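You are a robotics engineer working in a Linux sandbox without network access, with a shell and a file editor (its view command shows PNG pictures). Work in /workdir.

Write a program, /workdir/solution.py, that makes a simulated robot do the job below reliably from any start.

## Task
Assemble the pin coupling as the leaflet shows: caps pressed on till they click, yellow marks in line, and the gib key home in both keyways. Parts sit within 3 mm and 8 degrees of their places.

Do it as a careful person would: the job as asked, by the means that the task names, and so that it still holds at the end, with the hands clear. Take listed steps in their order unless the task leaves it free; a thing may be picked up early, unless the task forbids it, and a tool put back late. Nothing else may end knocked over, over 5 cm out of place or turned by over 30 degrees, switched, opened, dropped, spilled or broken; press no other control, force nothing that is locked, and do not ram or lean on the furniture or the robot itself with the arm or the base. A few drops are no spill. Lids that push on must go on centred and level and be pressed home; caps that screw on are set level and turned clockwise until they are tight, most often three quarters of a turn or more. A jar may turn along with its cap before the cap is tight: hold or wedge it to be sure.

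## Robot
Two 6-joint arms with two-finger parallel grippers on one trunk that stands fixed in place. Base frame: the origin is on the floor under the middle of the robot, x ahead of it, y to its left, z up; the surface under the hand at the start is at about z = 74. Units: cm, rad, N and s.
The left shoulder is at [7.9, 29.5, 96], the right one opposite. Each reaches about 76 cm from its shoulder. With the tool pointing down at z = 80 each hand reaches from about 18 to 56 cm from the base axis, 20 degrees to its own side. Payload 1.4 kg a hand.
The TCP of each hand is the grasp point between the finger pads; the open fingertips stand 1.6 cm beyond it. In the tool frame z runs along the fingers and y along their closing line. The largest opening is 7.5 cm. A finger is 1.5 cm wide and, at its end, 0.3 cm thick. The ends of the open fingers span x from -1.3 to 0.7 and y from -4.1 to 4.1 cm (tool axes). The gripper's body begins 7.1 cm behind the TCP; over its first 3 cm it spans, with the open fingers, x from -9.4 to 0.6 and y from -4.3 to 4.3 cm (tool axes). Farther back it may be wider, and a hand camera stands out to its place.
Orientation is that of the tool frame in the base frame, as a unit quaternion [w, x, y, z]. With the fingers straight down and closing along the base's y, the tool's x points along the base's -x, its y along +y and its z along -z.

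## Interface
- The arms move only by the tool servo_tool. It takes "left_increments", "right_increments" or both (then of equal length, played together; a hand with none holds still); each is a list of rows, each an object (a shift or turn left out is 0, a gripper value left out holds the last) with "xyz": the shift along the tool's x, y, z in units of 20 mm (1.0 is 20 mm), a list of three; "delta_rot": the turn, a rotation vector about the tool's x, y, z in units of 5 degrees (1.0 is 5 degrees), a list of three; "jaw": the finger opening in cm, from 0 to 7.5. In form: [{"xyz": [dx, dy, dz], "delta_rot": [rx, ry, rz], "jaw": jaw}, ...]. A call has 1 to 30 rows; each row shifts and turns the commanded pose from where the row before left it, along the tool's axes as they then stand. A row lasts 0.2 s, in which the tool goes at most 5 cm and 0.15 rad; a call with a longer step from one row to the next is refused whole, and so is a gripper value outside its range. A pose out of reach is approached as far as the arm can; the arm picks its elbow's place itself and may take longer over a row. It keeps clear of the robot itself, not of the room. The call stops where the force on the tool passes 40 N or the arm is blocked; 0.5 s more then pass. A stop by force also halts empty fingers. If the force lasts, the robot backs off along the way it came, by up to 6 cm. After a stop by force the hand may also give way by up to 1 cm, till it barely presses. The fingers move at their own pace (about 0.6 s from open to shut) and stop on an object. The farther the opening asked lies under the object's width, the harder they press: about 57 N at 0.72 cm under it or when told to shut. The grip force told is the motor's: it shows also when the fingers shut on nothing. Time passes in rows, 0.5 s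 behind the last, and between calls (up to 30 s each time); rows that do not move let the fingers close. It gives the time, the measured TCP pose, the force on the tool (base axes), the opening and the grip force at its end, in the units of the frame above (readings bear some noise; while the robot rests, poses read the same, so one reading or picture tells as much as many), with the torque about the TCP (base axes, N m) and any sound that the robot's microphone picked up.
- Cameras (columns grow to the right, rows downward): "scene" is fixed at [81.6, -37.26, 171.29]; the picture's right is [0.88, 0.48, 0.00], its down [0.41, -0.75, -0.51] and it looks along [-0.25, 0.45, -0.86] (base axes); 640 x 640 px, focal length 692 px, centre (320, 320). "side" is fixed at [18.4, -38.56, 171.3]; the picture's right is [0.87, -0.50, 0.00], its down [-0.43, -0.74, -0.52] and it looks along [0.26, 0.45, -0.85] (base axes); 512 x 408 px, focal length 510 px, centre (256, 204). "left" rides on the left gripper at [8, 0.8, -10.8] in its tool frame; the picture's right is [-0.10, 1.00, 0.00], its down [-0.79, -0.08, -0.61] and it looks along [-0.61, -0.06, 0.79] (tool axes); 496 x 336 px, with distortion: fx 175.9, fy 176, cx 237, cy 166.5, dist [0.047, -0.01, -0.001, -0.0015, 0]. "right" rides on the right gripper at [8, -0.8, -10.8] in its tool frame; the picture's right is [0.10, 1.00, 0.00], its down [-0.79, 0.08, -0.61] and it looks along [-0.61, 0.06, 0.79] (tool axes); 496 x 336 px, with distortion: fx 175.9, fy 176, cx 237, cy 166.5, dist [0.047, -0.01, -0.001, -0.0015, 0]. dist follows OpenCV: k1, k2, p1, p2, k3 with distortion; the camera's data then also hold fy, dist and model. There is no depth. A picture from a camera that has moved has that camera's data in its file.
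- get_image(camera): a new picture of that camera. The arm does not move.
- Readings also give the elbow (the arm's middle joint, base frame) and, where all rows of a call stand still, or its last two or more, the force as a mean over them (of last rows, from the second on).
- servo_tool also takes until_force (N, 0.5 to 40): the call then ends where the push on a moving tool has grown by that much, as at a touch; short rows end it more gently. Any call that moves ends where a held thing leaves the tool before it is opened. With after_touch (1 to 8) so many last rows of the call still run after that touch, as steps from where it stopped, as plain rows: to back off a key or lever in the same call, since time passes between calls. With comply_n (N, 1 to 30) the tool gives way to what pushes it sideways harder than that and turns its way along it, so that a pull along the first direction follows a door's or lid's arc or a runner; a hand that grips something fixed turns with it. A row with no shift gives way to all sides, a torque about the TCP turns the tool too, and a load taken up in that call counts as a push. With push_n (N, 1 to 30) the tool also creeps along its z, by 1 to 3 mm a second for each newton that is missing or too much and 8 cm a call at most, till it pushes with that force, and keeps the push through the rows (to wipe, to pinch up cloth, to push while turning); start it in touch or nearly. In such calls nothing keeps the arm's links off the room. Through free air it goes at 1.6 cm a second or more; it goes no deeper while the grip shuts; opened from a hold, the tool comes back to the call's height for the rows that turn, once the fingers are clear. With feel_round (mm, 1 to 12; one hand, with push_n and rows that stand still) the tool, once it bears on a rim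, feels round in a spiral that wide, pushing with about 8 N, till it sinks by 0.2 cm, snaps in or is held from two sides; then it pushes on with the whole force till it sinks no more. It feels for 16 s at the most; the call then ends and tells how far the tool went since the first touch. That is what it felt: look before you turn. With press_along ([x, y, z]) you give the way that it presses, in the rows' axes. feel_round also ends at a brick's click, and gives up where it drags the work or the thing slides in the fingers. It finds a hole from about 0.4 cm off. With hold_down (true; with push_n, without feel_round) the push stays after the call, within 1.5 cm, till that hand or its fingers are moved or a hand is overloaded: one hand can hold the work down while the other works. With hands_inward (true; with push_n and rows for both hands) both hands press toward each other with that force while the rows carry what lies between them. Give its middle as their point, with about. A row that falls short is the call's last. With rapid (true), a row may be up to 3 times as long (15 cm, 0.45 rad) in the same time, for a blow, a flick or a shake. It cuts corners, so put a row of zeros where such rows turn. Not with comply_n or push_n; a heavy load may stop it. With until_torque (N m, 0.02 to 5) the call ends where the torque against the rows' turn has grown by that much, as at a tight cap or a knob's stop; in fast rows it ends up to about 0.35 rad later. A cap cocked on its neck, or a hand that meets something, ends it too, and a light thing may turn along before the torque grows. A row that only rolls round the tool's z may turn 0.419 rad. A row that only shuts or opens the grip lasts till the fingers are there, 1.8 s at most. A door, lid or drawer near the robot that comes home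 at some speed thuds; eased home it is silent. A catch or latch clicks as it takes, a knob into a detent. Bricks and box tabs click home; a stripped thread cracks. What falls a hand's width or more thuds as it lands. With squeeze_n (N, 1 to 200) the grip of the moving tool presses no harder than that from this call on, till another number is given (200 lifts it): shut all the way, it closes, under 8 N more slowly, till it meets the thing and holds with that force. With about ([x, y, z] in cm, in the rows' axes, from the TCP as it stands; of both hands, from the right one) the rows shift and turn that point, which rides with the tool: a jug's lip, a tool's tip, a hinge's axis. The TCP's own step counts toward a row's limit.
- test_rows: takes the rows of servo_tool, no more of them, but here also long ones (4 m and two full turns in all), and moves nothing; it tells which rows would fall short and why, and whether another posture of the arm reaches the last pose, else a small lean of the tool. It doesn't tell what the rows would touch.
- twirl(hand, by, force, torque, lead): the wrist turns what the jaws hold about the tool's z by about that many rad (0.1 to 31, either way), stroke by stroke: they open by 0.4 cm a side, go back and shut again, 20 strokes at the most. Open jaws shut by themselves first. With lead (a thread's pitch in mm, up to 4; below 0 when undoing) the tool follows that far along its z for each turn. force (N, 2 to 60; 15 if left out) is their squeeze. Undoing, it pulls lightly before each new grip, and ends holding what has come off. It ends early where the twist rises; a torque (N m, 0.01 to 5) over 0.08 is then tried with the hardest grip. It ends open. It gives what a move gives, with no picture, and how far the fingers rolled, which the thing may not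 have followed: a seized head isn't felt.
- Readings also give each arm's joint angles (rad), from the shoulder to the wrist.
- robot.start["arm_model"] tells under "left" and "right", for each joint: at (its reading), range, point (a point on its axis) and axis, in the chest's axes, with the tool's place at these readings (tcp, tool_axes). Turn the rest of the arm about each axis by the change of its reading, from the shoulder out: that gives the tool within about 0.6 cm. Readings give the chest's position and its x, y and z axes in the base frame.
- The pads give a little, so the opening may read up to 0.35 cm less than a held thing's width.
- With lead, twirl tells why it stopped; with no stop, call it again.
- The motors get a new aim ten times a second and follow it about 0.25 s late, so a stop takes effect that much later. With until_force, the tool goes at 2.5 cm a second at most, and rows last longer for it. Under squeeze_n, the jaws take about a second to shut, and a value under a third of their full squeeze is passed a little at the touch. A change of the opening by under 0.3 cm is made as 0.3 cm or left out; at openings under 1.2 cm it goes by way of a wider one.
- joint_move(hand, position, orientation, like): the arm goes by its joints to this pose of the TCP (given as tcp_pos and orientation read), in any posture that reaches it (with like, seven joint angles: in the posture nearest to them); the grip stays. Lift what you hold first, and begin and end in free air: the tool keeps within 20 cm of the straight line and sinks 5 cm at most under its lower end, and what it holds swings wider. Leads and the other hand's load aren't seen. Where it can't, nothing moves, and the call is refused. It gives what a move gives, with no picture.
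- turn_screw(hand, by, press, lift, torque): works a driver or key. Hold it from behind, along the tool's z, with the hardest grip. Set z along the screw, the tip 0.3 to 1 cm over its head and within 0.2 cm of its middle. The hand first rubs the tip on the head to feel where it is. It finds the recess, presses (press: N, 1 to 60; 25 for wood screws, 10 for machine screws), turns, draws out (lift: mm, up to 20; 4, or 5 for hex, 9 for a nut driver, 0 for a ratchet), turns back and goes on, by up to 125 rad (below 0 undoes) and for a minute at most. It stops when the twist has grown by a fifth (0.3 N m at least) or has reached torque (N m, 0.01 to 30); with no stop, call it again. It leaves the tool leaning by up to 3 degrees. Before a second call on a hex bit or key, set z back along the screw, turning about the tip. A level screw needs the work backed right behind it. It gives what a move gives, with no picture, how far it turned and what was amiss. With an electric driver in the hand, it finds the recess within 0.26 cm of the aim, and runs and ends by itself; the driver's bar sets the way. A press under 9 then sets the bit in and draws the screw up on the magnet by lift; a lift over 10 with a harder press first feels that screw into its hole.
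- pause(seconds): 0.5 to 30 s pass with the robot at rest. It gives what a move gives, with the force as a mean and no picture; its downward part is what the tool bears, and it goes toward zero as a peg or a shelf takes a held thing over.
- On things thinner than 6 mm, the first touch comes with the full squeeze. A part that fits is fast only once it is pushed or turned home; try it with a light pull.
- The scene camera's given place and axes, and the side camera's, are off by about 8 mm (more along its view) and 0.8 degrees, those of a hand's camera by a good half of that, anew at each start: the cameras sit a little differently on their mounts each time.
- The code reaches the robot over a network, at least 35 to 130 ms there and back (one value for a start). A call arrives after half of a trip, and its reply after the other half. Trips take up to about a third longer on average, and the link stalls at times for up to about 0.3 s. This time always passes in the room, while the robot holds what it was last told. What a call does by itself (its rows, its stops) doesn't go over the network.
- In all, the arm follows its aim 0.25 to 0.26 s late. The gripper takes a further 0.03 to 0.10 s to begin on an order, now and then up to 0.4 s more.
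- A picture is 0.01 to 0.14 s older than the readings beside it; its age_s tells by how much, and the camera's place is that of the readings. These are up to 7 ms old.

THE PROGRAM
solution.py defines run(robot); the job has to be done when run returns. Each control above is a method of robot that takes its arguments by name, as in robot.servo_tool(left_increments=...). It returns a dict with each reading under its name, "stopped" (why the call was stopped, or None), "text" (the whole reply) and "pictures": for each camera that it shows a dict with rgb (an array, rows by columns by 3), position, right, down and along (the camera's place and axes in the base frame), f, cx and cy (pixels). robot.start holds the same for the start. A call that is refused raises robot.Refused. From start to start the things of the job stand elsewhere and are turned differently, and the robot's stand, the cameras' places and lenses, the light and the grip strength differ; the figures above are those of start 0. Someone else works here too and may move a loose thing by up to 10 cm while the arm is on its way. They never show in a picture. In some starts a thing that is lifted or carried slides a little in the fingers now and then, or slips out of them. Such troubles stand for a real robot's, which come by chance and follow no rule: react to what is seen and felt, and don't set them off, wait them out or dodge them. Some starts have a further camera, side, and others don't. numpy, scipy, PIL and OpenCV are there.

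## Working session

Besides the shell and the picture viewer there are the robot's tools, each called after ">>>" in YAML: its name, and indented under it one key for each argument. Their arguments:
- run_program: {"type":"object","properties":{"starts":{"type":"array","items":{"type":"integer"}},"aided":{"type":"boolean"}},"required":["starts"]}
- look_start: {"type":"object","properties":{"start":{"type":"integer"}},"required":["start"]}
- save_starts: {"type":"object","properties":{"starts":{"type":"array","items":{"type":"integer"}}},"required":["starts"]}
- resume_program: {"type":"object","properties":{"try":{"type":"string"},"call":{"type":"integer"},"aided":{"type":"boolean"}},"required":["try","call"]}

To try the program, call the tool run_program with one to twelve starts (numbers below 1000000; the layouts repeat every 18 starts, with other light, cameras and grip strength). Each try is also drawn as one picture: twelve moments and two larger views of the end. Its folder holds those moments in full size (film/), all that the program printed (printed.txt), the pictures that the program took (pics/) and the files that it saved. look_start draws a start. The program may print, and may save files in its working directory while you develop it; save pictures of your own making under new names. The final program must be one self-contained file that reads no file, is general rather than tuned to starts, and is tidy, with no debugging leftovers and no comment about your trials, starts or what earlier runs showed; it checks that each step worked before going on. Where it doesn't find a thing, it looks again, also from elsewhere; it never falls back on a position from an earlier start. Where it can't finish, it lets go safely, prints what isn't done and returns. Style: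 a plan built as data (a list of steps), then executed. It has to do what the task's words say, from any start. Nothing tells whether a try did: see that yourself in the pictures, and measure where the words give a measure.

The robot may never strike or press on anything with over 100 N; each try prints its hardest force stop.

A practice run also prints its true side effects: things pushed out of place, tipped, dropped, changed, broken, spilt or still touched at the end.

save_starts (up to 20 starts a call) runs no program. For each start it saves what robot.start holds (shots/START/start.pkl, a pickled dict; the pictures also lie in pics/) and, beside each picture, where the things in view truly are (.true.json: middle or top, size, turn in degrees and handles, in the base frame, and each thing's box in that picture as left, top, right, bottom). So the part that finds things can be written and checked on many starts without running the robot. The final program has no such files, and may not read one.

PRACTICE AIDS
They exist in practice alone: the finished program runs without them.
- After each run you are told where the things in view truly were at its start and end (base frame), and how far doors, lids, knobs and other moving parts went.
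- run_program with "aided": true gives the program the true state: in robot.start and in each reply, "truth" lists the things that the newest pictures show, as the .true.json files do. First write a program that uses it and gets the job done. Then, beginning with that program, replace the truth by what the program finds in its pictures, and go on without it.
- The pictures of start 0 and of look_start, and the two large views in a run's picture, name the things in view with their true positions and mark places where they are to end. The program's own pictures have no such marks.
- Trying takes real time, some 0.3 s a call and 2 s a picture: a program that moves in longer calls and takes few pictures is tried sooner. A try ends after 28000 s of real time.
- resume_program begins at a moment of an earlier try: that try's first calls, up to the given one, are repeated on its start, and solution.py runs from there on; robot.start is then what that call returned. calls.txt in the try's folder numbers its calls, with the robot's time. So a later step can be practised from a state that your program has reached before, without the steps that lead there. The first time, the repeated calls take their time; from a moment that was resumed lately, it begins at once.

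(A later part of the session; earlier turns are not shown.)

```bash
cd /workdir; cat p/76_grips.py p/80_motion.py p/84_lookout.py
```

```text
# ---------------------------------------------------------------- choosing grips

TILTS = np.radians([-32, -25, -15, -5, 5, 15, 25, 33, 40, 46, 52, 58])
SPINS = [pose(R=turn(rad(angle) * Z)) for angle in range(0, 360, 15)]
MARGINS = {0.7: 0.0, 0.45: 0.3, 0.25: 1.0}     # room between an open finger and the part, and its cost
REGRIP_COST = 4.0


@dataclass(eq=False)
class Seat:
    """A place for a part: a pose in a parent frame, and how deep the part goes in there."""
    parent: Frame
    local: np.ndarray
    depth: float = 0.0

    @property
    def T(self):
        return self.parent.T @ self.local if self.parent else self.local


@dataclass(eq=False)
class Stance:
    """How a hand stands to a part that it takes or puts down."""
    cost: float
    hand: Hand
    grip: np.ndarray      # the part's pose in the tool frame
    variant: np.ndarray   # a turn of the part that makes no difference to the job
    opening: float

    def tool(self, P):
        return P @ self.variant @ inv(self.grip)


def pad_point(tilt, rise):
    """The point of a pad that is to meet a part, that high over the pad's lowest corner."""
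    ahead, _, up = attitude(0, tilt)
    outline = np.array([(PAD_NEAR, 0, -4), (PAD_NEAR, 0, PAD_END), (PAD_FAR, 0, PAD_END), (pad_far_edge(-4), 0, -4)])
    u, h = outline @ ahead, outline @ up
    k = h.argmin()
    near, far = np.interp(h[k] + rise, h[k::-1], u[k::-1]), np.interp(h[k] + rise, h[k:], u[k:])
    return up * (h[k] + rise) + ahead * min((near + far) / 2, near + 0.6)


def pinching(point, heading, tilt, rise):
    R = attitude(heading, tilt)
    return pose(point - R @ pad_point(tilt, rise), R)


def variants_of(kind):
    return [pose()] if kind.keyed else SPINS


def is_upright(P):
    return P[2, 2] > math.cos(rad(20))


def is_sound(kind, grip):
    """Whether the fingers meet the part with their pads alone."""
    return kind.shape.distance(carry(inv(grip), hand_points(kind.width + 0.2))).min() > 0.02


@lru_cache(maxsize=20)
def upright_grips(kind):
    headings = {KEY: (90, 270), UPPER: range(0, 360, 15),
                SHAFT: [a for a in range(0, 360, 15) if 20 < a % 180 < 160]}.get(kind, [0])
    grips = [inv(pinching(kind.pinch, rad(heading), tilt, kind.pinch[2] - kind.tips)) for heading in headings for tilt in TILTS]
    return [grip for grip in grips if is_sound(kind, grip)]


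def grips_at(kind, P):
    """The grips for a part at P, each with the variants that suit it there."""
    if is_upright(P):
        return [(grip, variants_of(kind)) for grip in upright_grips(kind)]
    grips = []
    for V in [pose()] + [pose(2 * kind.shape.middle[2] * Z, turn(math.pi * Y))] * kind.two_way:
        point = carry(P @ V, kind.pinch)
        for heading in azimuth(P[:3, 2]) + np.array([0, math.pi]):
            grips += [(inv(pinching(point, heading, tilt, rise)) @ P @ V, [V]) for tilt in TILTS for rise in (0.65, 0.4)]
    return [(grip, variants) for grip, variants in grips if is_sound(kind, grip)]


def hover_of(hand, T, height):
    """The pose that high over a tool's pose, drawn back along the fingers' gap as far as it has to be."""
    behind = unit(np.cross(Z, T[:3, 1]))
    for back in (0, 1, 2.5, 4):
        hover = shifted(T, height * Z + back * behind)
        if hand.leeway_at(angles_of(hand.side, hover)) > 0.02:
            return hover
    return None


def clearing(kind, depth):
    """How high over its place a part and the open fingers are free of it."""
    return max(depth, 2 * kind.shape.middle[2] - kind.tips) + 1.2


def awkwardness(hand, T, depth):
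    """What speaks against a tool pose from which the hand also has to rise by depth."""
    q = angles_of(hand.side, T)
    spare = hand.leeway_at(q)
    if spare > 0.02:
        spare = min(spare, hand.leeway_at(angles_of(hand.side, shifted(T, (depth + 0.4) * Z))))
    if spare <= 0.02:
        return math.inf
    return 0.12 / (spare + 0.02) + ((tilt_of(T) - rad(15)) / rad(35)) ** 2 + 0.1 * q[5] ** 2


class Planner:
    """Finds how to bring one part to a seat: at once, or by way of a place where it is gripped anew."""

    def __init__(self, scene, thing):
        self.scene, self.thing, self.kind, self.room = scene, thing, thing.kind, Room(scene, thing)

    def stance(self, hand, grip, P, variants, depth):
        """The best way to have the part at P in that grip, or None."""
        best, tools = None, [P @ V @ inv(grip) for V in variants]
        costs = [awkwardness(hand, T, depth) for T in tools]
        for i in np.argsort(costs):
            if costs[i] >= (best.cost if best else math.inf):
                break
            hover = hover_of(hand, tools[i], clearing(self.kind, depth))
            if hover is None:
                continue
            for margin, cost in MARGINS.items():
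                opening = self.kind.width + 2 * margin
                gap = self.room.hand_gap(tools[i], opening)
                if gap > 0 and all(self.room.hand_gap(T, opening) > 0 for T in (hover, (hover + tools[i]) / 2)):
                    cost += costs[i] + 3 * max(0.15 - gap, 0)
                    if not best or cost < best.cost:
                        best = Stance(cost, hand, grip, variants[i], opening)
                    break
        return best

    def picks(self, P, depth):
        stances = [self.stance(hand, grip, P, variants, depth)
                   for hand in self.scene.hands.values() for grip, variants in grips_at(self.kind, P)]
        return sorted(filter(None, stances), key=lambda stance: stance.cost)

    def put(self, hand, grip, seat):
        return self.stance(hand, grip, seat.T, variants_of(self.kind), seat.depth)

    def cheapest(self, stances, seat, limit=math.inf):
        """Of some stances the one whose grip also suits a seat best, and what both cost."""
        best = limit, None
        for stance in stances:
            if stance.cost >= best[0]:
                break
            other = self.put(stance.hand, stance.grip, seat)
            if other and stance.cost + other.cost < best[0]:
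                best = stance.cost + other.cost, stance
        return best if best[1] else (math.inf, None)

    def rests(self):
        """Places where the part can be stood for a while, the handiest first."""
        if self.kind is KEY:
            places = [Seat(rack, pose((x, 0, z)), depth) for rack in self.scene.all(PIN_RACK, KEY_RACK)
                      for x, z, depth, _ in rack.kind.sockets]
            places = [seat for seat in places if set(self.scene.near(seat.T[:3, 3] + 2 * Z, 2)) <= {self.thing}]
        else:
            reach = norm(self.kind.shape.corners[:, :2], axis=1).max() + 3
            grid = [np.array([x, y, TABLE]) for x in range(28, 58, 2) for y in range(-36, 37, 2)]
            grid.sort(key=lambda p: sum((norm(p - root_of(side)) - 42) ** 2 for side in SIDES.values()))
            points = []
            for p in grid:
                if all(norm(p - q) > 7 for q in points) and self.room.gap(np.c_[p[:2] + disc(reach, 0.5), np.full(len(disc(reach, 0.5)), TABLE + 0.7)], 0.0) > 0.1:
                    points.append(p)
            places = [Seat(None, pose(p)) for p in points[:10]]
        return [Seat(seat.parent, seat.local @ V, seat.depth) for seat in places for V in (SPINS[::2] if self.kind.keyed else [pose()])]

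    def route(self, seat):
        """The cost of the best route, its first grip, and where that takes the part; or None."""
        picks = self.picks(self.thing.T, self.thing.depth)
        cost, pick = self.cheapest(picks, seat)
        best = cost, pick, seat
        if cost > REGRIP_COST + 2 and picks:
            lasts = self.picks(seat.T, seat.depth)
            for i, rest in enumerate(self.rests()):
                second = self.cheapest(lasts[:40], rest, best[0] - REGRIP_COST - picks[0].cost)[0]
                first, pick = self.cheapest(picks[:40], rest, best[0] - REGRIP_COST - second)
                if pick:
                    best = first + second + REGRIP_COST, pick, rest
        return best if best[1] else None


# ---------------------------------------------------------------- moving

class Trouble(Exception):
    """A step didn't go as it should."""


class Motion:
    """Moves the hands to true poses, making up for the arms' errors, friction and play."""

    def __init__(self, robot, scene):
        self.robot, self.scene, self.reply = robot, scene, robot.start

    def other(self, hand):
        return next(other for other in self.scene.hands.values() if other is not hand)

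    def play(self, hand, way, jaw=None, pushing=False, **options):
        """Takes a hand through true joint angles. Returns whether it got through unstopped."""
        for at in range(0, len(way), 30):
            if not self.play_rows(hand, way[at:at + 30], jaw, pushing, options):
                return False
        return True

    def play_rows(self, hand, way, jaw, pushing, options):
        rows, q, aim, lead, play, before = [], hand.true_q, hand.aim, hand.lead, hand.play, hand.q
        strain = (hand.aim - hand.lead - hand.q) * pushing
        for target in way:
            lead = np.clip(lead + 8 * (target - q), -FRICTION, FRICTION)
            last_play, play = play, np.clip(play + 8 * (target - q), -PLAY, PLAY)
            last_reading, reading = q - hand.shares @ hand.errors + last_play, hand.reading_for(target) + play
            step = twist_of(inv(chain(hand.side, aim)[0]) @ chain(hand.side, reading + lead + strain)[0])
            rows.append({"xyz": (step[:3] / 2).tolist(), "delta_rot": (np.degrees(step[3:]) / 5).tolist()})
            q, aim = target, reading + lead + strain
        if jaw is not None:
            rows[0]["jaw"] = jaw
        self.take(self.robot.servo_tool(**{hand.name + "_increments": rows}, **options))
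        through = not self.reply["stopped"] and norm(hand.q - aim) < 0.1
        hand.lead, hand.aim = lead, aim
        hand.play = np.clip(last_play + hand.q - (last_reading if through and len(way) > 1 else before), -PLAY, PLAY)
        if not through or not pushing:
            hand.aim = aim + (hand.q + lead - aim) * (0.75 if through and norm(hand.q - before) < 0.03 else 1)
        hand.stir(hand.q - before, 4 if pushing else 1)
        if hand.held and not hand.grips(hand.held.kind):
            self.scene.forget(hand.held)
            lost, hand.held = hand.held, None
            raise Trouble(f"the {lost.kind.name} left the fingers")
        return through

    def take(self, reply):
        self.reply = reply
        for hand in self.scene.hands.values():
            hand.read(reply)

    def jaw(self, hand, width, **options):
        self.take(self.robot.servo_tool(**{hand.name + "_increments": [{"jaw": float(np.clip(width, 0, 7.5))}]}, **options))

    def line(self, hand, T, step=1.0, **options):
        way = straight(hand.side, hand.T, T, step)
        if min(hand.leeway_at(q) for q in way) < -0.01:
            raise Trouble("out of reach")
        return self.play(hand, way, **options)

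    def settle(self, hand, T, within=0.05):
        """Goes to a pose close by, in as many small moves as it takes."""
        for _ in range(4):
            off = twist_of(inv(hand.T) @ T)
            if norm(off[:3]) < within and norm(off[3:]) < 0.2 * within:
                break
            self.line(hand, T)

    def travel(self, hand, T, jaw=None):
        """Goes to a pose by a clear way; the other hand makes room if it has to."""
        other = self.other(hand)
        for _ in range(3):
            way = find_way(Room(self.scene), hand, other, T, max(hand.width, jaw or 0))
            if way and self.play(hand, way, jaw) and norm(hand.T[:3, 3] - T[:3, 3]) < 1.5:
                return
            self.park(other)
        raise Trouble(f"no way for the {hand.name} hand")

    def park(self, hand):
        if norm(hand.T[:3, 3] - park_of(hand.side)[:3, 3]) > 3:
            self.play(hand, find_way(Room(self.scene), hand, self.other(hand), park_of(hand.side), hand.width) or [])


# ---------------------------------------------------------------- looking round

SURVEY = ((0, 0), (-10, 20), (10, 18), (8, 40), (-8, 40))     # from the lower half, to each hand's own side
CAMERA_DIP = rad(52.4)     # of a hand's camera with the fingers straight down


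def way_of(bearing, dip):
    return np.array([math.cos(bearing) * math.cos(dip), math.sin(bearing) * math.cos(dip), -math.sin(dip)])


def looking_at(hand, point, bearing, dip, distance, over=rad(20), aside=0.0):
    """The tool's pose whose camera sees a point along a bearing and dip, that far off the line to the fingers."""
    R = attitude(bearing + aside, CAMERA_DIP + over - dip)
    return pose(point - distance * way_of(bearing, dip) - R @ hand.camera.local[:3, 3], R)


class Lookout:
    """Takes the cameras to where they see what is needed."""

    def __init__(self, scene, motion):
        self.scene, self.motion = scene, motion
        self.fixed = [name for name in scene.cameras if name not in scene.hands]

    def first_look(self):
        pictures = self.scene.robot.start["pictures"]
        views = [self.scene.picture(name, pictures[name]) for name in self.fixed + list(self.scene.hands) if name in pictures]
        Search(self.scene, views).find([BASE, UPPER], 2, 9)

    def go_and_see(self, hand, point, swing=0.0):
        """Takes a hand's camera to a point. Returns whether there was a place to see it from."""
        room, bearing = Room(self.scene), azimuth(point - root_of(hand.side)) + swing
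        for dip, distance in ((50, 27), (42, 30), (60, 25), (35, 34), (70, 24)):
            T = looking_at(hand, point, bearing, rad(dip), distance)
            if hand.leeway_at(angles_of(hand.side, T)) > 0.1 and room.hand_gap(T, 7.5) > 2 and T[2, 3] > TABLE + 13:
                self.motion.travel(hand, T, jaw=7.5)
                return True
        return False

    def search(self, stops, swing=0.0):
        """Looks at some points, each with a hand, and brings the scene up to date."""
        scene, kept = self.scene, []
        try:
            for hand, point in stops:
                if not hand.held and self.go_and_see(hand, point, swing):
                    kept.append(scene.look(hand.name, *scene.near(point, 15), keep=True))
            for hand in scene.hands.values():
                self.motion.park(hand)
            search = Search(scene, [scene.look(name, *scene.things) for name in self.fixed] + kept)
            search.review([thing for thing in scene.things if thing.state == "loose"])
            search.find_all()
        finally:
            for view in kept:
                scene.belief.drop(view.frame)

    def survey(self, swing=0.0):
        x, y = self.scene.all(BASE)[0].T[:2, 3] if self.scene.all(BASE) else (50, 0)
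        self.search([(hand, np.array([x + dx, y + dy * hand.side, TABLE + 2]))
                     for hand in self.scene.hands.values() for dx, dy in SURVEY], swing * 1)

    def watch(self, hand, tool):
        """Brings the other hand's camera to where it sees the held part from another side, with the tool at that pose."""
        other, room, part = self.motion.other(hand), Room(self.scene), hand.held
        P, q = tool @ part.local, angles_of(hand.side, tool)
        point = carry(P, part.kind.shape.middle)
        ray = unit(point - (tool @ hand.camera.local)[:3, 3])
        balls = np.vstack([arm_balls(hand.side, q), arm_balls(hand.side, hand.true_q)])
        blockers = [(hand.shape, tool), (arm_shape(hand.side, q), pose())] + self.scene.placed(part)

        def worth(eye):
            points = carry(P, part.kind.shape.edges(carry(inv(P), eye), 0.25)[0])
            seen = np.ones(len(points), bool)
            for shape, T in blockers:
                if shape.may_hide(T, eye, point, part.kind.shape.radius):
                    seen &= ~shape.hides(carry(inv(T), points), carry(inv(T), eye), shape.slack)
            return seen.mean() * (1.05 - (unit(point - eye) @ ray) ** 2)

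        def is_free(q, gap):
            return other.leeway_at(q) > 0.08 and balls_gap(arm_balls(other.side, q), balls) > gap

        ways = [(worth(point - 22 * way_of(bearing, dip)), bearing, dip)
                for bearing in np.radians(np.arange(0, 360, 15)) for dip in np.radians([20, 32, 45, 60])]
        options = sorted([(score / distance, bearing, dip, distance) for score, bearing, dip in ways
                          for distance in (17, 20, 24, 29, 35)], reverse=True)
        eye, along = other.camera.T[:3, 3], carry(inv(other.camera.T), point)
        in_view = abs(along[0]) < along[2] and -0.7 < along[1] / along[2] < 0.2 and is_free(other.true_q, ARM_GAP)
        blockers.append((other.shape, other.T))
        present = in_view * worth(eye) / norm(point - eye)
        for score, bearing, dip, distance in options:
            if 0.7 * score <= present:
                return
            for over, aside in np.radians([(12, 35), (12, -35), (24, 0), (24, 25), (24, -25), (0, 42), (0, -42)]):
                T = looking_at(other, point, bearing, dip, distance, over, aside)
                if is_free(angles_of(other.side, T), ARM_GAP + 1) and room.hand_gap(T, other.width) > TRAVEL_GAP:
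                    way = find_way(room, other, hand, T, other.width)
                    if way:
                        self.motion.play(other, way)
                        return
```

```bash
cd /workdir; cat p/88_work.py p/90_plan.py; cat build.py dev/log.py dev/rec.py dev/short.py
```

```text
# ---------------------------------------------------------------- taking parts and putting them in

TOUCH_FORCE = 10.0


def centred(kind, grip):
    """A part's pose in the tool frame once the pads have squared and centred it."""
    R = turn(np.cross(grip[:3, 2], unit(grip[:3, 2] * (1, 0, 1)))) @ grip[:3, :3]
    if kind is KEY:
        R = turn(np.cross(R[:, 0], np.sign(R[1, 0]) * Y)) @ R
    return pose(carry(grip, kind.pinch) * (1, 0, 1) - R @ kind.pinch, R)


class Worker:
    def __init__(self, robot):
        self.scene = Scene(robot)
        self.motion = Motion(robot, self.scene)
        self.lookout = Lookout(self.scene, self.motion)

    # ---- taking

    def confirm(self, hand, thing):
        """Looks at a part that the hand has come to, and at what stands round it."""
        scene = self.scene
        near = [other for other in scene.near(thing.middle, 9) if other.state == "loose"]
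        view = scene.look(hand.name, thing, *near)
        search = Search(scene, [view])
        if not thing.turn_known:
            search.find_turn(thing)
        if thing not in view.seen or search.worth(thing)[0] < GOOD_MERIT:
            scene.forget(thing)
            raise Trouble(f"the {thing.kind.name} isn't where it was")
        return view

    def pick(self, thing, stance):
        hand, kind, motion = stance.hand, thing.kind, self.motion
        height = clearing(kind, thing.depth)
        motion.travel(hand, hover_of(hand, stance.tool(thing.T), height), jaw=max(stance.opening, kind.width + 2))
        known = thing.turn_known
        self.confirm(hand, thing)
        if not known:
            return
        motion.line(hand, hover_of(hand, stance.tool(thing.T), height - 0.8), jaw=stance.opening)
        self.confirm(hand, thing)
        motion.line(hand, stance.tool(thing.T), step=0.6, until_force=TOUCH_FORCE + 5)
        self.scene.look(hand.name, thing)
        motion.settle(hand, stance.tool(thing.T), 0.08)
        motion.jaw(hand, 0, squeeze_n=kind.squeeze)
        if not hand.grips(kind):
            motion.jaw(hand, stance.opening)
            motion.line(hand, hover_of(hand, hand.T, height))
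            self.scene.forget(thing)
            raise Trouble(f"the fingers missed the {kind.name}")
        thing.rebase(stance.variant)
        spin = deg(math.sqrt(thing.doubt(hand)[5, 5])) if kind is not KEY else 0.5
        grip = centred(kind, inv(hand.T) @ thing.T)
        thing.reset(grip, spread_of(0.02, 0.02, 0.02, 0.3, 0.3, spin + 0.5), hand)
        hand.held, thing.state = thing, "held"
        hand.allow_slip(0.08, 1.5)
        self.scene.look(hand.name, thing)
        motion.line(hand, shifted(hand.T, (thing.depth + 0.4) * Z), step=0.6)
        motion.line(hand, raised(hand, hand.T, hand.T[2, 3] + 2))

    # ---- putting in

    def observe(self, hand, seat, thing):
        """Looks at a part and its seat with both hands' cameras."""
        if hand.held:
            hand.allow_slip(0.02, 0.4)
        wanted = [seat.parent] * bool(seat.parent) + [thing]
        watchers = [hand, self.motion.other(hand)] if seat.depth else [hand]
        return [self.scene.look(watcher.name, *wanted) for watcher in watchers]

    def offset(self, thing, seat):
        """A part's pose in its seat's frame, as a twist."""
        return twist_of(inv(seat.T) @ thing.T)

    def put(self, hand, seat, force):
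        thing, motion = hand.held, self.motion
        stance = Planner(self.scene, thing).put(hand, thing.local, seat)
        if not stance:
            raise Trouble(f"no room to put the {thing.kind.name} in")
        thing.rebase(pose())

        def tool(height):
            return seat.T @ pose(height * Z) @ stance.variant @ inv(thing.local)

        hover = hover_of(hand, tool(0), clearing(thing.kind, seat.depth))
        motion.travel(hand, hover)
        if seat.depth:
            self.lookout.watch(hand, tool(seat.depth))
        self.observe(hand, seat, thing)
        for attempt in range(3):
            for _ in range(4):
                motion.settle(hand, tool(seat.depth + 0.3))
                self.observe(hand, seat, thing)
                if not seat.depth or norm(self.offset(thing, seat)[:2]) < 0.06:
                    break
            motion.line(hand, tool(-0.1 - force / 20), step=0.25, pushing=True, until_force=force)
            hand.allow_slip(0.05, 2)
            self.observe(hand, seat, thing)
            if self.offset(thing, seat)[2] < 0.2:
                break
            motion.line(hand, tool(seat.depth + 0.6), step=0.6)
        else:
            raise Trouble(f"the {thing.kind.name} doesn't go in")
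        motion.line(hand, hand.T)
        hand.held, thing.state, thing.depth = None, "loose", seat.depth
        motion.jaw(hand, stance.opening)
        thing.rebase(inv(stance.variant))
        thing.reset(seat.local, spread_of(0.05, 0.05, 0.1, 1, 1, 3), seat.parent)
        motion.line(hand, shifted(hand.T, 1.0 * Z), step=0.5)
        motion.line(hand, hover_of(hand, hand.T, clearing(thing.kind, seat.depth) - 1) , step=0.8)
        views = self.observe(hand, seat, thing)
        return Search(self.scene, views).worth(thing)

    # ---- whole steps

    def choose(self, kind, seat):
        """The loose part of a kind that is easiest to bring to a seat, and its route."""
        parts = [thing for thing in self.scene.all(kind) if thing.state == "loose"]
        parts.sort(key=lambda thing: (thing.merit < FAIR_MERIT, not is_upright(thing.T), norm(thing.middle - seat.T[:3, 3])))
        for thing in parts:
            route = Planner(self.scene, thing).route(seat)
            if route:
                return thing, route
        return None, None

    def fit_part(self, kind, seat, force):
        """Brings a part of a kind into a seat and returns it."""
        searches = 0
        for _ in range(8):
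            thing, route = self.choose(kind, seat)
            if not thing:
                if searches == 2:
                    break
                self.lookout.survey(swing=(0.0, 0.5)[searches])
                searches += 1
                continue
            _, stance, to = route
            try:
                self.pick(thing, stance)
                if stance.hand.held:
                    self.put(stance.hand, to, force if to is seat else TOUCH_FORCE)
                    if to is seat:
                        thing.state = "seated"
                        return thing
            except Trouble as trouble:
                print(trouble)
                if stance.hand.held:
                    raise
        raise Trouble(f"no {kind.name} could be put in")


# ---------------------------------------------------------------- the plan

@dataclass
class Step:
    name: str
    kind: Kind
    on: str          # the step whose part carries it
    at: tuple        # its place in that part's frame
    depth: float     # how far it goes in
    force: float = TOUCH_FORCE


def build_plan(base):
    """The leaflet's steps. Of four like places the ones farthest from the robot come first."""
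    places = list(enumerate(sorted(PIN_PLACES, key=lambda at: -carry(base.T, (*at, 0))[0]), 1))
    return [Step("centring piece", CENTRING, "lower half", (0, 0, FLANGE_TOP - 0.6), 0.6),
            *[Step(f"pin {i}", PIN, "lower half", (*at, FLANGE_TOP - 1.4), 1.4) for i, at in places],
            *[Step(f"washer {i}", WASHER, f"pin {i}", (0, 0, 1.8), 2.7) for i, _ in places],
            *[Step(f"buffer {i}", BUFFER, f"pin {i}", (0, 0, 2.2), 2.3) for i, _ in places],
            *[Step(f"cap {i}", CAP, f"pin {i}", (0, 0, 3.8), 0.7, 25) for i, _ in places],
            Step("upper half", UPPER, "lower half", (0, 0, FLANGE_TOP + 1.0), 2.4),
            Step("shaft", SHAFT, "upper half", (0, 0, 0.6), 2.8),
            Step("gib key", KEY, "upper half", (0, 1.0, HUB_TOP - 2.5), 2.5)]


def work(robot):
    worker = Worker(robot)
    worker.lookout.first_look()
    worker.lookout.survey()
    base = worker.scene.all(BASE)[0]
    done = {"lower half": base}
    for step in build_plan(base):
        done[step.name] = worker.fit_part(step.kind, Seat(done[step.on], pose(step.at), step.depth), step.force)
        print("done:", step.name)
    for hand in worker.scene.hands.values():
        worker.motion.park(hand)


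def run(robot):
    work(robot)
import sys,glob
def source(dev=()):
    s=''.join(open(f).read() for f in sorted(glob.glob('/workdir/p/*.py')))
    return s+''.join('\n\n'+open(f'/workdir/dev/{d}.py').read() for d in dev)
if __name__=='__main__':
    s=source(sys.argv[1:]); compile(s,'solution.py','exec'); open('/workdir/solution.py','w').write(s); print(s.count('\n'),'lines')
LOG = open("log.txt", "a") if "OFFLINE" not in globals() else sys.stdout
DEV = {}
def log(*a):
    r = DEV["robot"]
    print(f"[{r.n} {r.clock:.0f}s]", *a, file=LOG, flush=True)
def _wrap(cls, name, before=None, after=None):
    f = getattr(cls, name)
    def g(self, *a, **k):
        if before: before(self, *a, **k)
        r = f(self, *a, **k)
        if after: after(self, r, *a, **k)
        return r
    setattr(cls, name, g)
def _sig(t, o): return np.sqrt(np.diag(t.doubt(o)))[:3] * 10
_wrap(Worker, "pick", before=lambda s, t, st: log("PICK", t.kind.name, t.T[:3, 3], st.hand.name, "tilt", round(deg(tilt_of(st.tool(t.T)))), "head", round(deg(azimuth(st.tool(t.T)[:3, 1])) - 90), "open", round(st.opening, 2), "cost", round(st.cost, 1)),
      after=lambda s, r, t, st: log(" picked w", st.hand.width, "F", st.hand.squeeze, "grip err mm/deg", twist_of(inv(st.grip) @ t.local) * ([10] * 3 + [57.3] * 3) if st.hand.held else None))
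_wrap(Worker, "put", before=lambda s, h, seat, *a: log("PUT", h.held.kind.name, seat.T[:3, 3], seat.depth), after=lambda s, r, *a: log(" put ->", r))
_wrap(Worker, "confirm", after=lambda s, v, h, t: log("  confirm", t.T[:3, 3], "rate", round(v.seen[t].rate, 2), "sur", round(v.seen[t].surprise, 1), "sig", _sig(t, h)))
def _obs(s, views, h, seat, t):
    o = inv(seat.T) @ t.T
    log("  obs off", seat.T[:3, :3] @ o[:3, 3] * 10, "lean", round(deg(angle_between(o[:3, 2], Z)), 1), ("yaw %.1f" % deg(azimuth(o[:3, 0]))) * t.kind.keyed, "sig", _sig(t, seat.parent),
        " | ".join(" ".join(f"{x.kind.name[:3]}:{f.rate:.2f}/{f.surprise:.0f}" for x, f in v.seen.items() if x in (t, seat.parent) or x.kind is BASE) for v in views))
_wrap(Worker, "observe", after=_obs)
def _take(s, _, r):
    extra = [l for l in r["text"].split("\n") if not l.split(":")[0].strip() in r and l.strip()]
    if r["stopped"] or "sound" in r["text"] or "hear" in r["text"]: log("   STOP", r["stopped"], extra[:4])
_wrap(Motion, "take", after=_take)
_wrap(Motion, "line", after=lambda s, r, h, T, **k: k.get("pushing") and log("  pushed", r, "F", h.force, "left mm", (h.T[:3, 3] - T[:3, 3]) * 10))
_wrap(Lookout, "watch", after=lambda s, r, h, T: log("  watch from", s.motion.other(h).camera.T[:3, 3] - T[:3, 3], "tilt", round(deg(tilt_of(T))), "head", round(deg(azimuth(T[:3, 1])) - 90)))
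_wrap(Lookout, "search", after=lambda s, r, *a, **k: log("SEARCHED", [(t.kind.name[:6], t.T[:2, 3].round().astype(int).tolist(), round(float(t.merit), 1)) for t in s.scene.things]))
_wrap(Scene, "forget", before=lambda s, t: log("   forget", t.kind.name, t.T[:3, 3]))
_init = Trouble.__init__
Trouble.__init__ = lambda s, *a: (_init(s, *a), log("   TROUBLE", *a))[0]
_plan = build_plan
build_plan = lambda base: _plan(base)[:STEPS] if "STEPS" in globals() else _plan(base)
_run = run
def run(robot):
    DEV["robot"] = robot = Recorder(robot) if "OFFLINE" not in globals() else robot
    try:
        _run(robot)
    except Exception as e:
        if type(e).__name__ == "End": raise
        log(traceback.format_exc()); print("EXC", repr(e))
import pickle, time, traceback, sys
np.set_printoptions(precision=2, suppress=True, linewidth=200)
class Recorder:
    def __init__(s, robot):
        s.robot, s.Refused, s.start, s.f = robot, robot.Refused, robot.start, open("rec.pkl", "wb")
        s.n, s.clock = 0, 0
        s.put("start", {}, robot.start)
    def put(s, name, kw, r):
        r = dict(r)
        s.clock = r.get("clock", s.clock)
        if r.get("pictures"):
            r["pictures"] = {c: {**p, "rgb": cv2.imencode(".png", p["rgb"], [cv2.IMWRITE_PNG_COMPRESSION, 1])[1]} for c, p in r["pictures"].items()}
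        pickle.dump((name, kw, r), s.f); s.f.flush()
    def __getattr__(s, name):
        def call(**kw):
            s.n += 1
            try:
                r = getattr(s.robot, name)(**kw)
            except s.Refused as e:
                s.put(name, kw, {"refused": str(e)}); raise
            s.put(name, kw, r)
            return r
        return call
STEPS = 3
```

```bash
cd /workdir; cat off.py rp.py tools.py
```

```text
import sys,pickle,json,time
sys.path.insert(0,'/workdir')
from build import source
from tools import sheet
exec(compile(source(),'solution.py','exec'))
open('/workdir/v/solution.py','w').write(source())
np.set_printoptions(precision=2,suppress=True,linewidth=200)
def draw(view,placed,S=2,box=None,flip=False,blockers=None,colour=(0,255,0)):
    im=(255*(view.rgb/255.)**0.7).astype(np.uint8)
    x0,y0,x1,y1=box or (0,0,*view.size)
    x0,y0=max(int(x0),0),max(int(y0),0)
    im=np.ascontiguousarray(im[y0:int(y1),x0:int(x1)])
    if S>20: S=S/max(im.shape[:2])
    im=cv2.resize(im,None,fx=S,fy=S,interpolation=cv2.INTER_CUBIC)
    for sh,T in placed:
        if not(sh.rims or sh.lines): continue
        l=view.outline(sh,T,view.before(sh,T,[x for x in (blockers or placed) if x[0] is not sh or not np.allclose(x[1],T)]),max(1.0,5/S))
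        for u in l.uv: cv2.circle(im,tuple((((u-[x0,y0]+0.5)*S-0.5)*16).astype(int).tolist()),10,colour,-1,cv2.LINE_AA,4)
    return im[::-1,::-1] if flip else im
def around(view,p,r):
    u=view.pixels(np.array(p,float)); k=view.scale(np.array(p,float))*r
    return (u[0]-k,u[1]-k,u[0]+k,u[1]+k)
class R: pass
NAMES={'drive pin':PIN,'brass pin washer':WASHER,'rubber buffer':BUFFER,'keywayed shaft':SHAFT,'gib key':KEY,'centring piece':CENTRING,'upper coupling half':UPPER}
def truth_of(i):
    out=[]
    for c in ('scene','side','left','right'):
        try: T=json.load(open(f'/workdir/shots/{i}/pics/000_{c}.true.json'))['things']
        except FileNotFoundError: continue
        for t in T:
            if not any(o['name']==t['name'] and o['centre']==t['centre'] for o in out): out.append(t)
    return out
def report(S,truth):
    txt=[];worst=0
    pairs=[(min(S.all(NAMES.get(t['name'],CAP)),key=lambda x:norm(x.middle-t['centre'])).middle,t['centre']) for t in truth if S.all(NAMES.get(t['name'],CAP))]
    pairs=np.array([p for p in pairs if norm(p[0]-p[1])<3]); M=np.eye(4)
    if len(pairs)>2:
        for _ in range(3):
            a,b=pairs[:,0,:2],pairs[:,1,:2]; w=1/(0.1+norm(carry(M,pairs[:,0])[:,:2]-b,axis=1)**2); ca,cb=w@a/w.sum(),w@b/w.sum()
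            an=math.atan2(w@((a-ca)[:,0]*(b-cb)[:,1]-(a-ca)[:,1]*(b-cb)[:,0]),w@((a-ca)*(b-cb)).sum(1))
            M=pose(np.r_[cb,0])@pose(R=turn(an*Z))@pose(-np.r_[ca,0])
    truth=[{**t,'centre':carry(inv(M),t['centre']).round(2),'yaw':t['yaw']-deg(azimuth(M[:3,0]))} for t in truth]
    for t in truth:
        k=NAMES.get(t['name'],CAP); c=[x for x in S.all(k)]
        if not c: txt.append(f"no {k.name}"); continue
        x=min(c,key=lambda x:norm(x.middle-t['centre'])); d=norm(x.middle-t['centre']); tilt=deg(angle_between(x.T[:3,2],Z))
        if d>1.2: txt.append(f"miss {k.name} {t['centre']} tilt {t['tilt']}"); continue
        worst=max(worst,d)
        if abs(tilt-t['tilt'])>8 and not(k.two_way and abs(180-tilt-t['tilt'])<8): txt.append(f"tilt {k.name} {tilt:.0f} vs {t['tilt']}")
        if k in(UPPER,KEY) or (k is SHAFT and x.turn_known):
            e=deg(wrap(azimuth(x.T[:3,1])-rad(t['yaw'])))
            if abs(e)>4: txt.append(f"yaw {k.name} {e:.0f}")
    lack={k.name:k.count-len(S.all(k)) for k in FIXTURES+PARTS+(LEAFLET,) if len(S.all(k))!=k.count}
    return f"worst {worst:.2f} lack {lack} {txt} low {[(t.kind.name,round(float(t.merit),2)) for t in S.things if t.merit<1.3]}"
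def load(path):
    out=[]
    with open(path+'/rec.pkl','rb') as f:
        while True:
            try: name,kw,r=pickle.load(f)
            except (EOFError,pickle.UnpicklingError): return out
            out.append((name,kw,r))
def unpack(r):
    r=dict(r)
    if r.get('pictures'): r['pictures']={c:{**p,'rgb':cv2.imdecode(p['rgb'],cv2.IMREAD_COLOR)} for c,p in r['pictures'].items()}
    return r
class Fake:
    "kinematic stand-in: rows are followed exactly; pictures are the start's"
    class Refused(Exception): pass
    def __init__(s,start):
        s.start=start; s.r={k:v for k,v in start.items() if k!='pictures'}; s.T={}
        for n in SIDES:
            w,x,y,z=start[n+'_orientation']; s.T[n]=pose(start[n+'_tcp_pos'],Rotation.from_quat([x,y,z,w]).as_matrix())
    def get_image(s,camera): return {'pictures':{camera:s.start['pictures'][camera]}}
    def servo_tool(s,**kw):
        for n in SIDES:
            for row in kw.get(n+'_increments',[]):
                d=np.r_[np.array(row.get('xyz',[0,0,0]))*2,np.radians(np.array(row.get('delta_rot',[0,0,0]))*5)]
                assert norm(d[:3])<5 and norm(d[3:])<.15,d
                s.T[n]=s.T[n]@twist(d); s.r['clock']+=.2
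                if 'jaw' in row: s.r[n+'_grip_width']=row['jaw']
            x,y,z,w=Rotation.from_matrix(s.T[n][:3,:3]).as_quat(); s.r[n+'_orientation']=[w,x,y,z]; s.r[n+'_tcp_pos']=s.T[n][:3,3].tolist()
        s.r['clock']+=.5
        return dict(s.r)
KINDS={k.name:k for k in FIXTURES+PARTS+(LEAFLET,)}
def snaps(path): return pickle.load(open(path+'/snap.pkl','rb'))
def view_of(s):
    f=R(); f.T=s['T']; v=View({**s['picture'],'rgb':cv2.imdecode(s['picture']['rgb'],cv2.IMREAD_COLOR)},f); v.table_colour=s['colour']
    v.placed=[(KINDS[t['kind']].shape,t['T']) for t in s['things']]
    v.hands=[(gripper(round(h['width'],2)),h['T']) for h in s['hands'].values()]
    return v
def crop(s,p=None,r=3,S=320,outline=True):
    v=view_of(s)
    if p is None: p=[carry(t['T'],KINDS[t['kind']].shape.middle) for t in s['things'] if t['wanted']][-1]
    return draw(v,v.placed+v.hands if outline else [],S,around(v,p,r),flip=s['camera'] in SIDES)
"replay(path) -> namespace of that run's own program; ns['go']() plays it"
import sys,pickle,io
import numpy as np,cv2
class End(Exception): pass
class Replay:
    class Refused(Exception): pass
    def __init__(s,path,upto=10**9):
        s.f=open(path+'/rec.pkl','rb'); s.n=0; s.clock=0; s.upto=upto; s.start=s.next('start',{}); s.n=0
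    def next(s,want,kw):
        try: name,k,r=pickle.load(s.f)
        except (EOFError,pickle.UnpicklingError): raise End()
        s.n+=1
        if s.n>s.upto: raise End()
        if name!=want or (name=='get_image' and k!=kw): print('DIVERGED at',s.n,name,k if name=='get_image' else '',want); raise End()
        if 'refused' in r: raise s.Refused(r['refused'])
        r=dict(r); s.clock=r.get('clock',s.clock); s.kw=k
        if r.get('pictures'): r['pictures']={c:{**p,'rgb':cv2.imdecode(p['rgb'],cv2.IMREAD_COLOR)} for c,p in r['pictures'].items()}
        s.last=r
        return r
    def __getattr__(s,name): return lambda **kw: s.next(name,kw)
def replay(path,upto=10**9,quiet=True,src=None):
    ns={'OFFLINE':True,'__name__':'sol'}
    import types; m=types.ModuleType('sol'); m.__dict__.update(ns); sys.modules['sol']=m; ns=m.__dict__
    exec(compile(src or open(path+'/solution.py').read(),path+'/solution.py','exec'),ns)
    if quiet: ns['LOG']=io.StringIO(); ns['print']=lambda *a,**k:None
    rob=ns['ROBOT']=Replay(path,upto)
    def go():
        try: ns['run'](rob)
        except End: pass
    ns['go']=go
    return ns
def snapshots(path,upto=10**9):
    "what each look had: picture, camera pose, things, hands"
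    ns=replay(path,upto); out=[]; look=ns['Scene'].look; rob=ns['ROBOT']
    def hook(S,camera,*wanted,**k):
        before={id(t):t.T.copy() for t in S.things}
        v=look(S,camera,*wanted,**k); p=dict(rob.last['pictures'][camera]); p['rgb']=cv2.imencode('.png',p['rgb'])[1]
        out.append(dict(n=rob.n,camera=camera,picture=p,T=v.frame.T.copy(),colour=v.table_colour,truth=rob.last.get('truth'),
            things=[dict(kind=t.kind.name,T=t.T.copy(),before=before.get(id(t)),state=t.state,wanted=t in wanted,id=id(t),doubt=t.doubt(v.frame),fit=(v.seen[t].seen,v.seen[t].rate,v.seen[t].surprise) if t in v.seen else None) for t in S.things],
            hands={n:dict(T=h.T.copy(),q=h.q.copy(),true_q=h.true_q.copy(),width=h.width,play=h.play.copy(),errors=h.errors.copy(),held=h.held and id(h.held),force=h.force) for n,h in S.hands.items()}))
        return v
    ns['Scene'].look=hook; ns['go']()
    pickle.dump(out,open(path+'/snap.pkl','wb'))
if __name__=='__main__':
    for p in sys.argv[1:]: snapshots(p); print(p,'ok')
import pickle, numpy as np, cv2
from PIL import Image
def sheet(ims, path, cols=3, tags=None, scale=1, interp=cv2.INTER_CUBIC):
    ims=[cv2.resize(i,None,fx=scale,fy=scale,interpolation=interp) if scale!=1 else i.copy() for i in ims]
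    h=max(i.shape[0] for i in ims);w=max(i.shape[1] for i in ims)
    rows=(len(ims)+cols-1)//cols
    S=np.zeros((rows*h,cols*w,3),np.uint8)
    for k,i in enumerate(ims):
        i=np.ascontiguousarray(i)
        if tags: cv2.putText(i,str(tags[k]),(3,14),0,0.45,(255,255,0),1,cv2.LINE_AA)
        S[k//cols*h:k//cols*h+i.shape[0],k%cols*w:k%cols*w+i.shape[1]]=i
    Image.fromarray(S).save(path)
```

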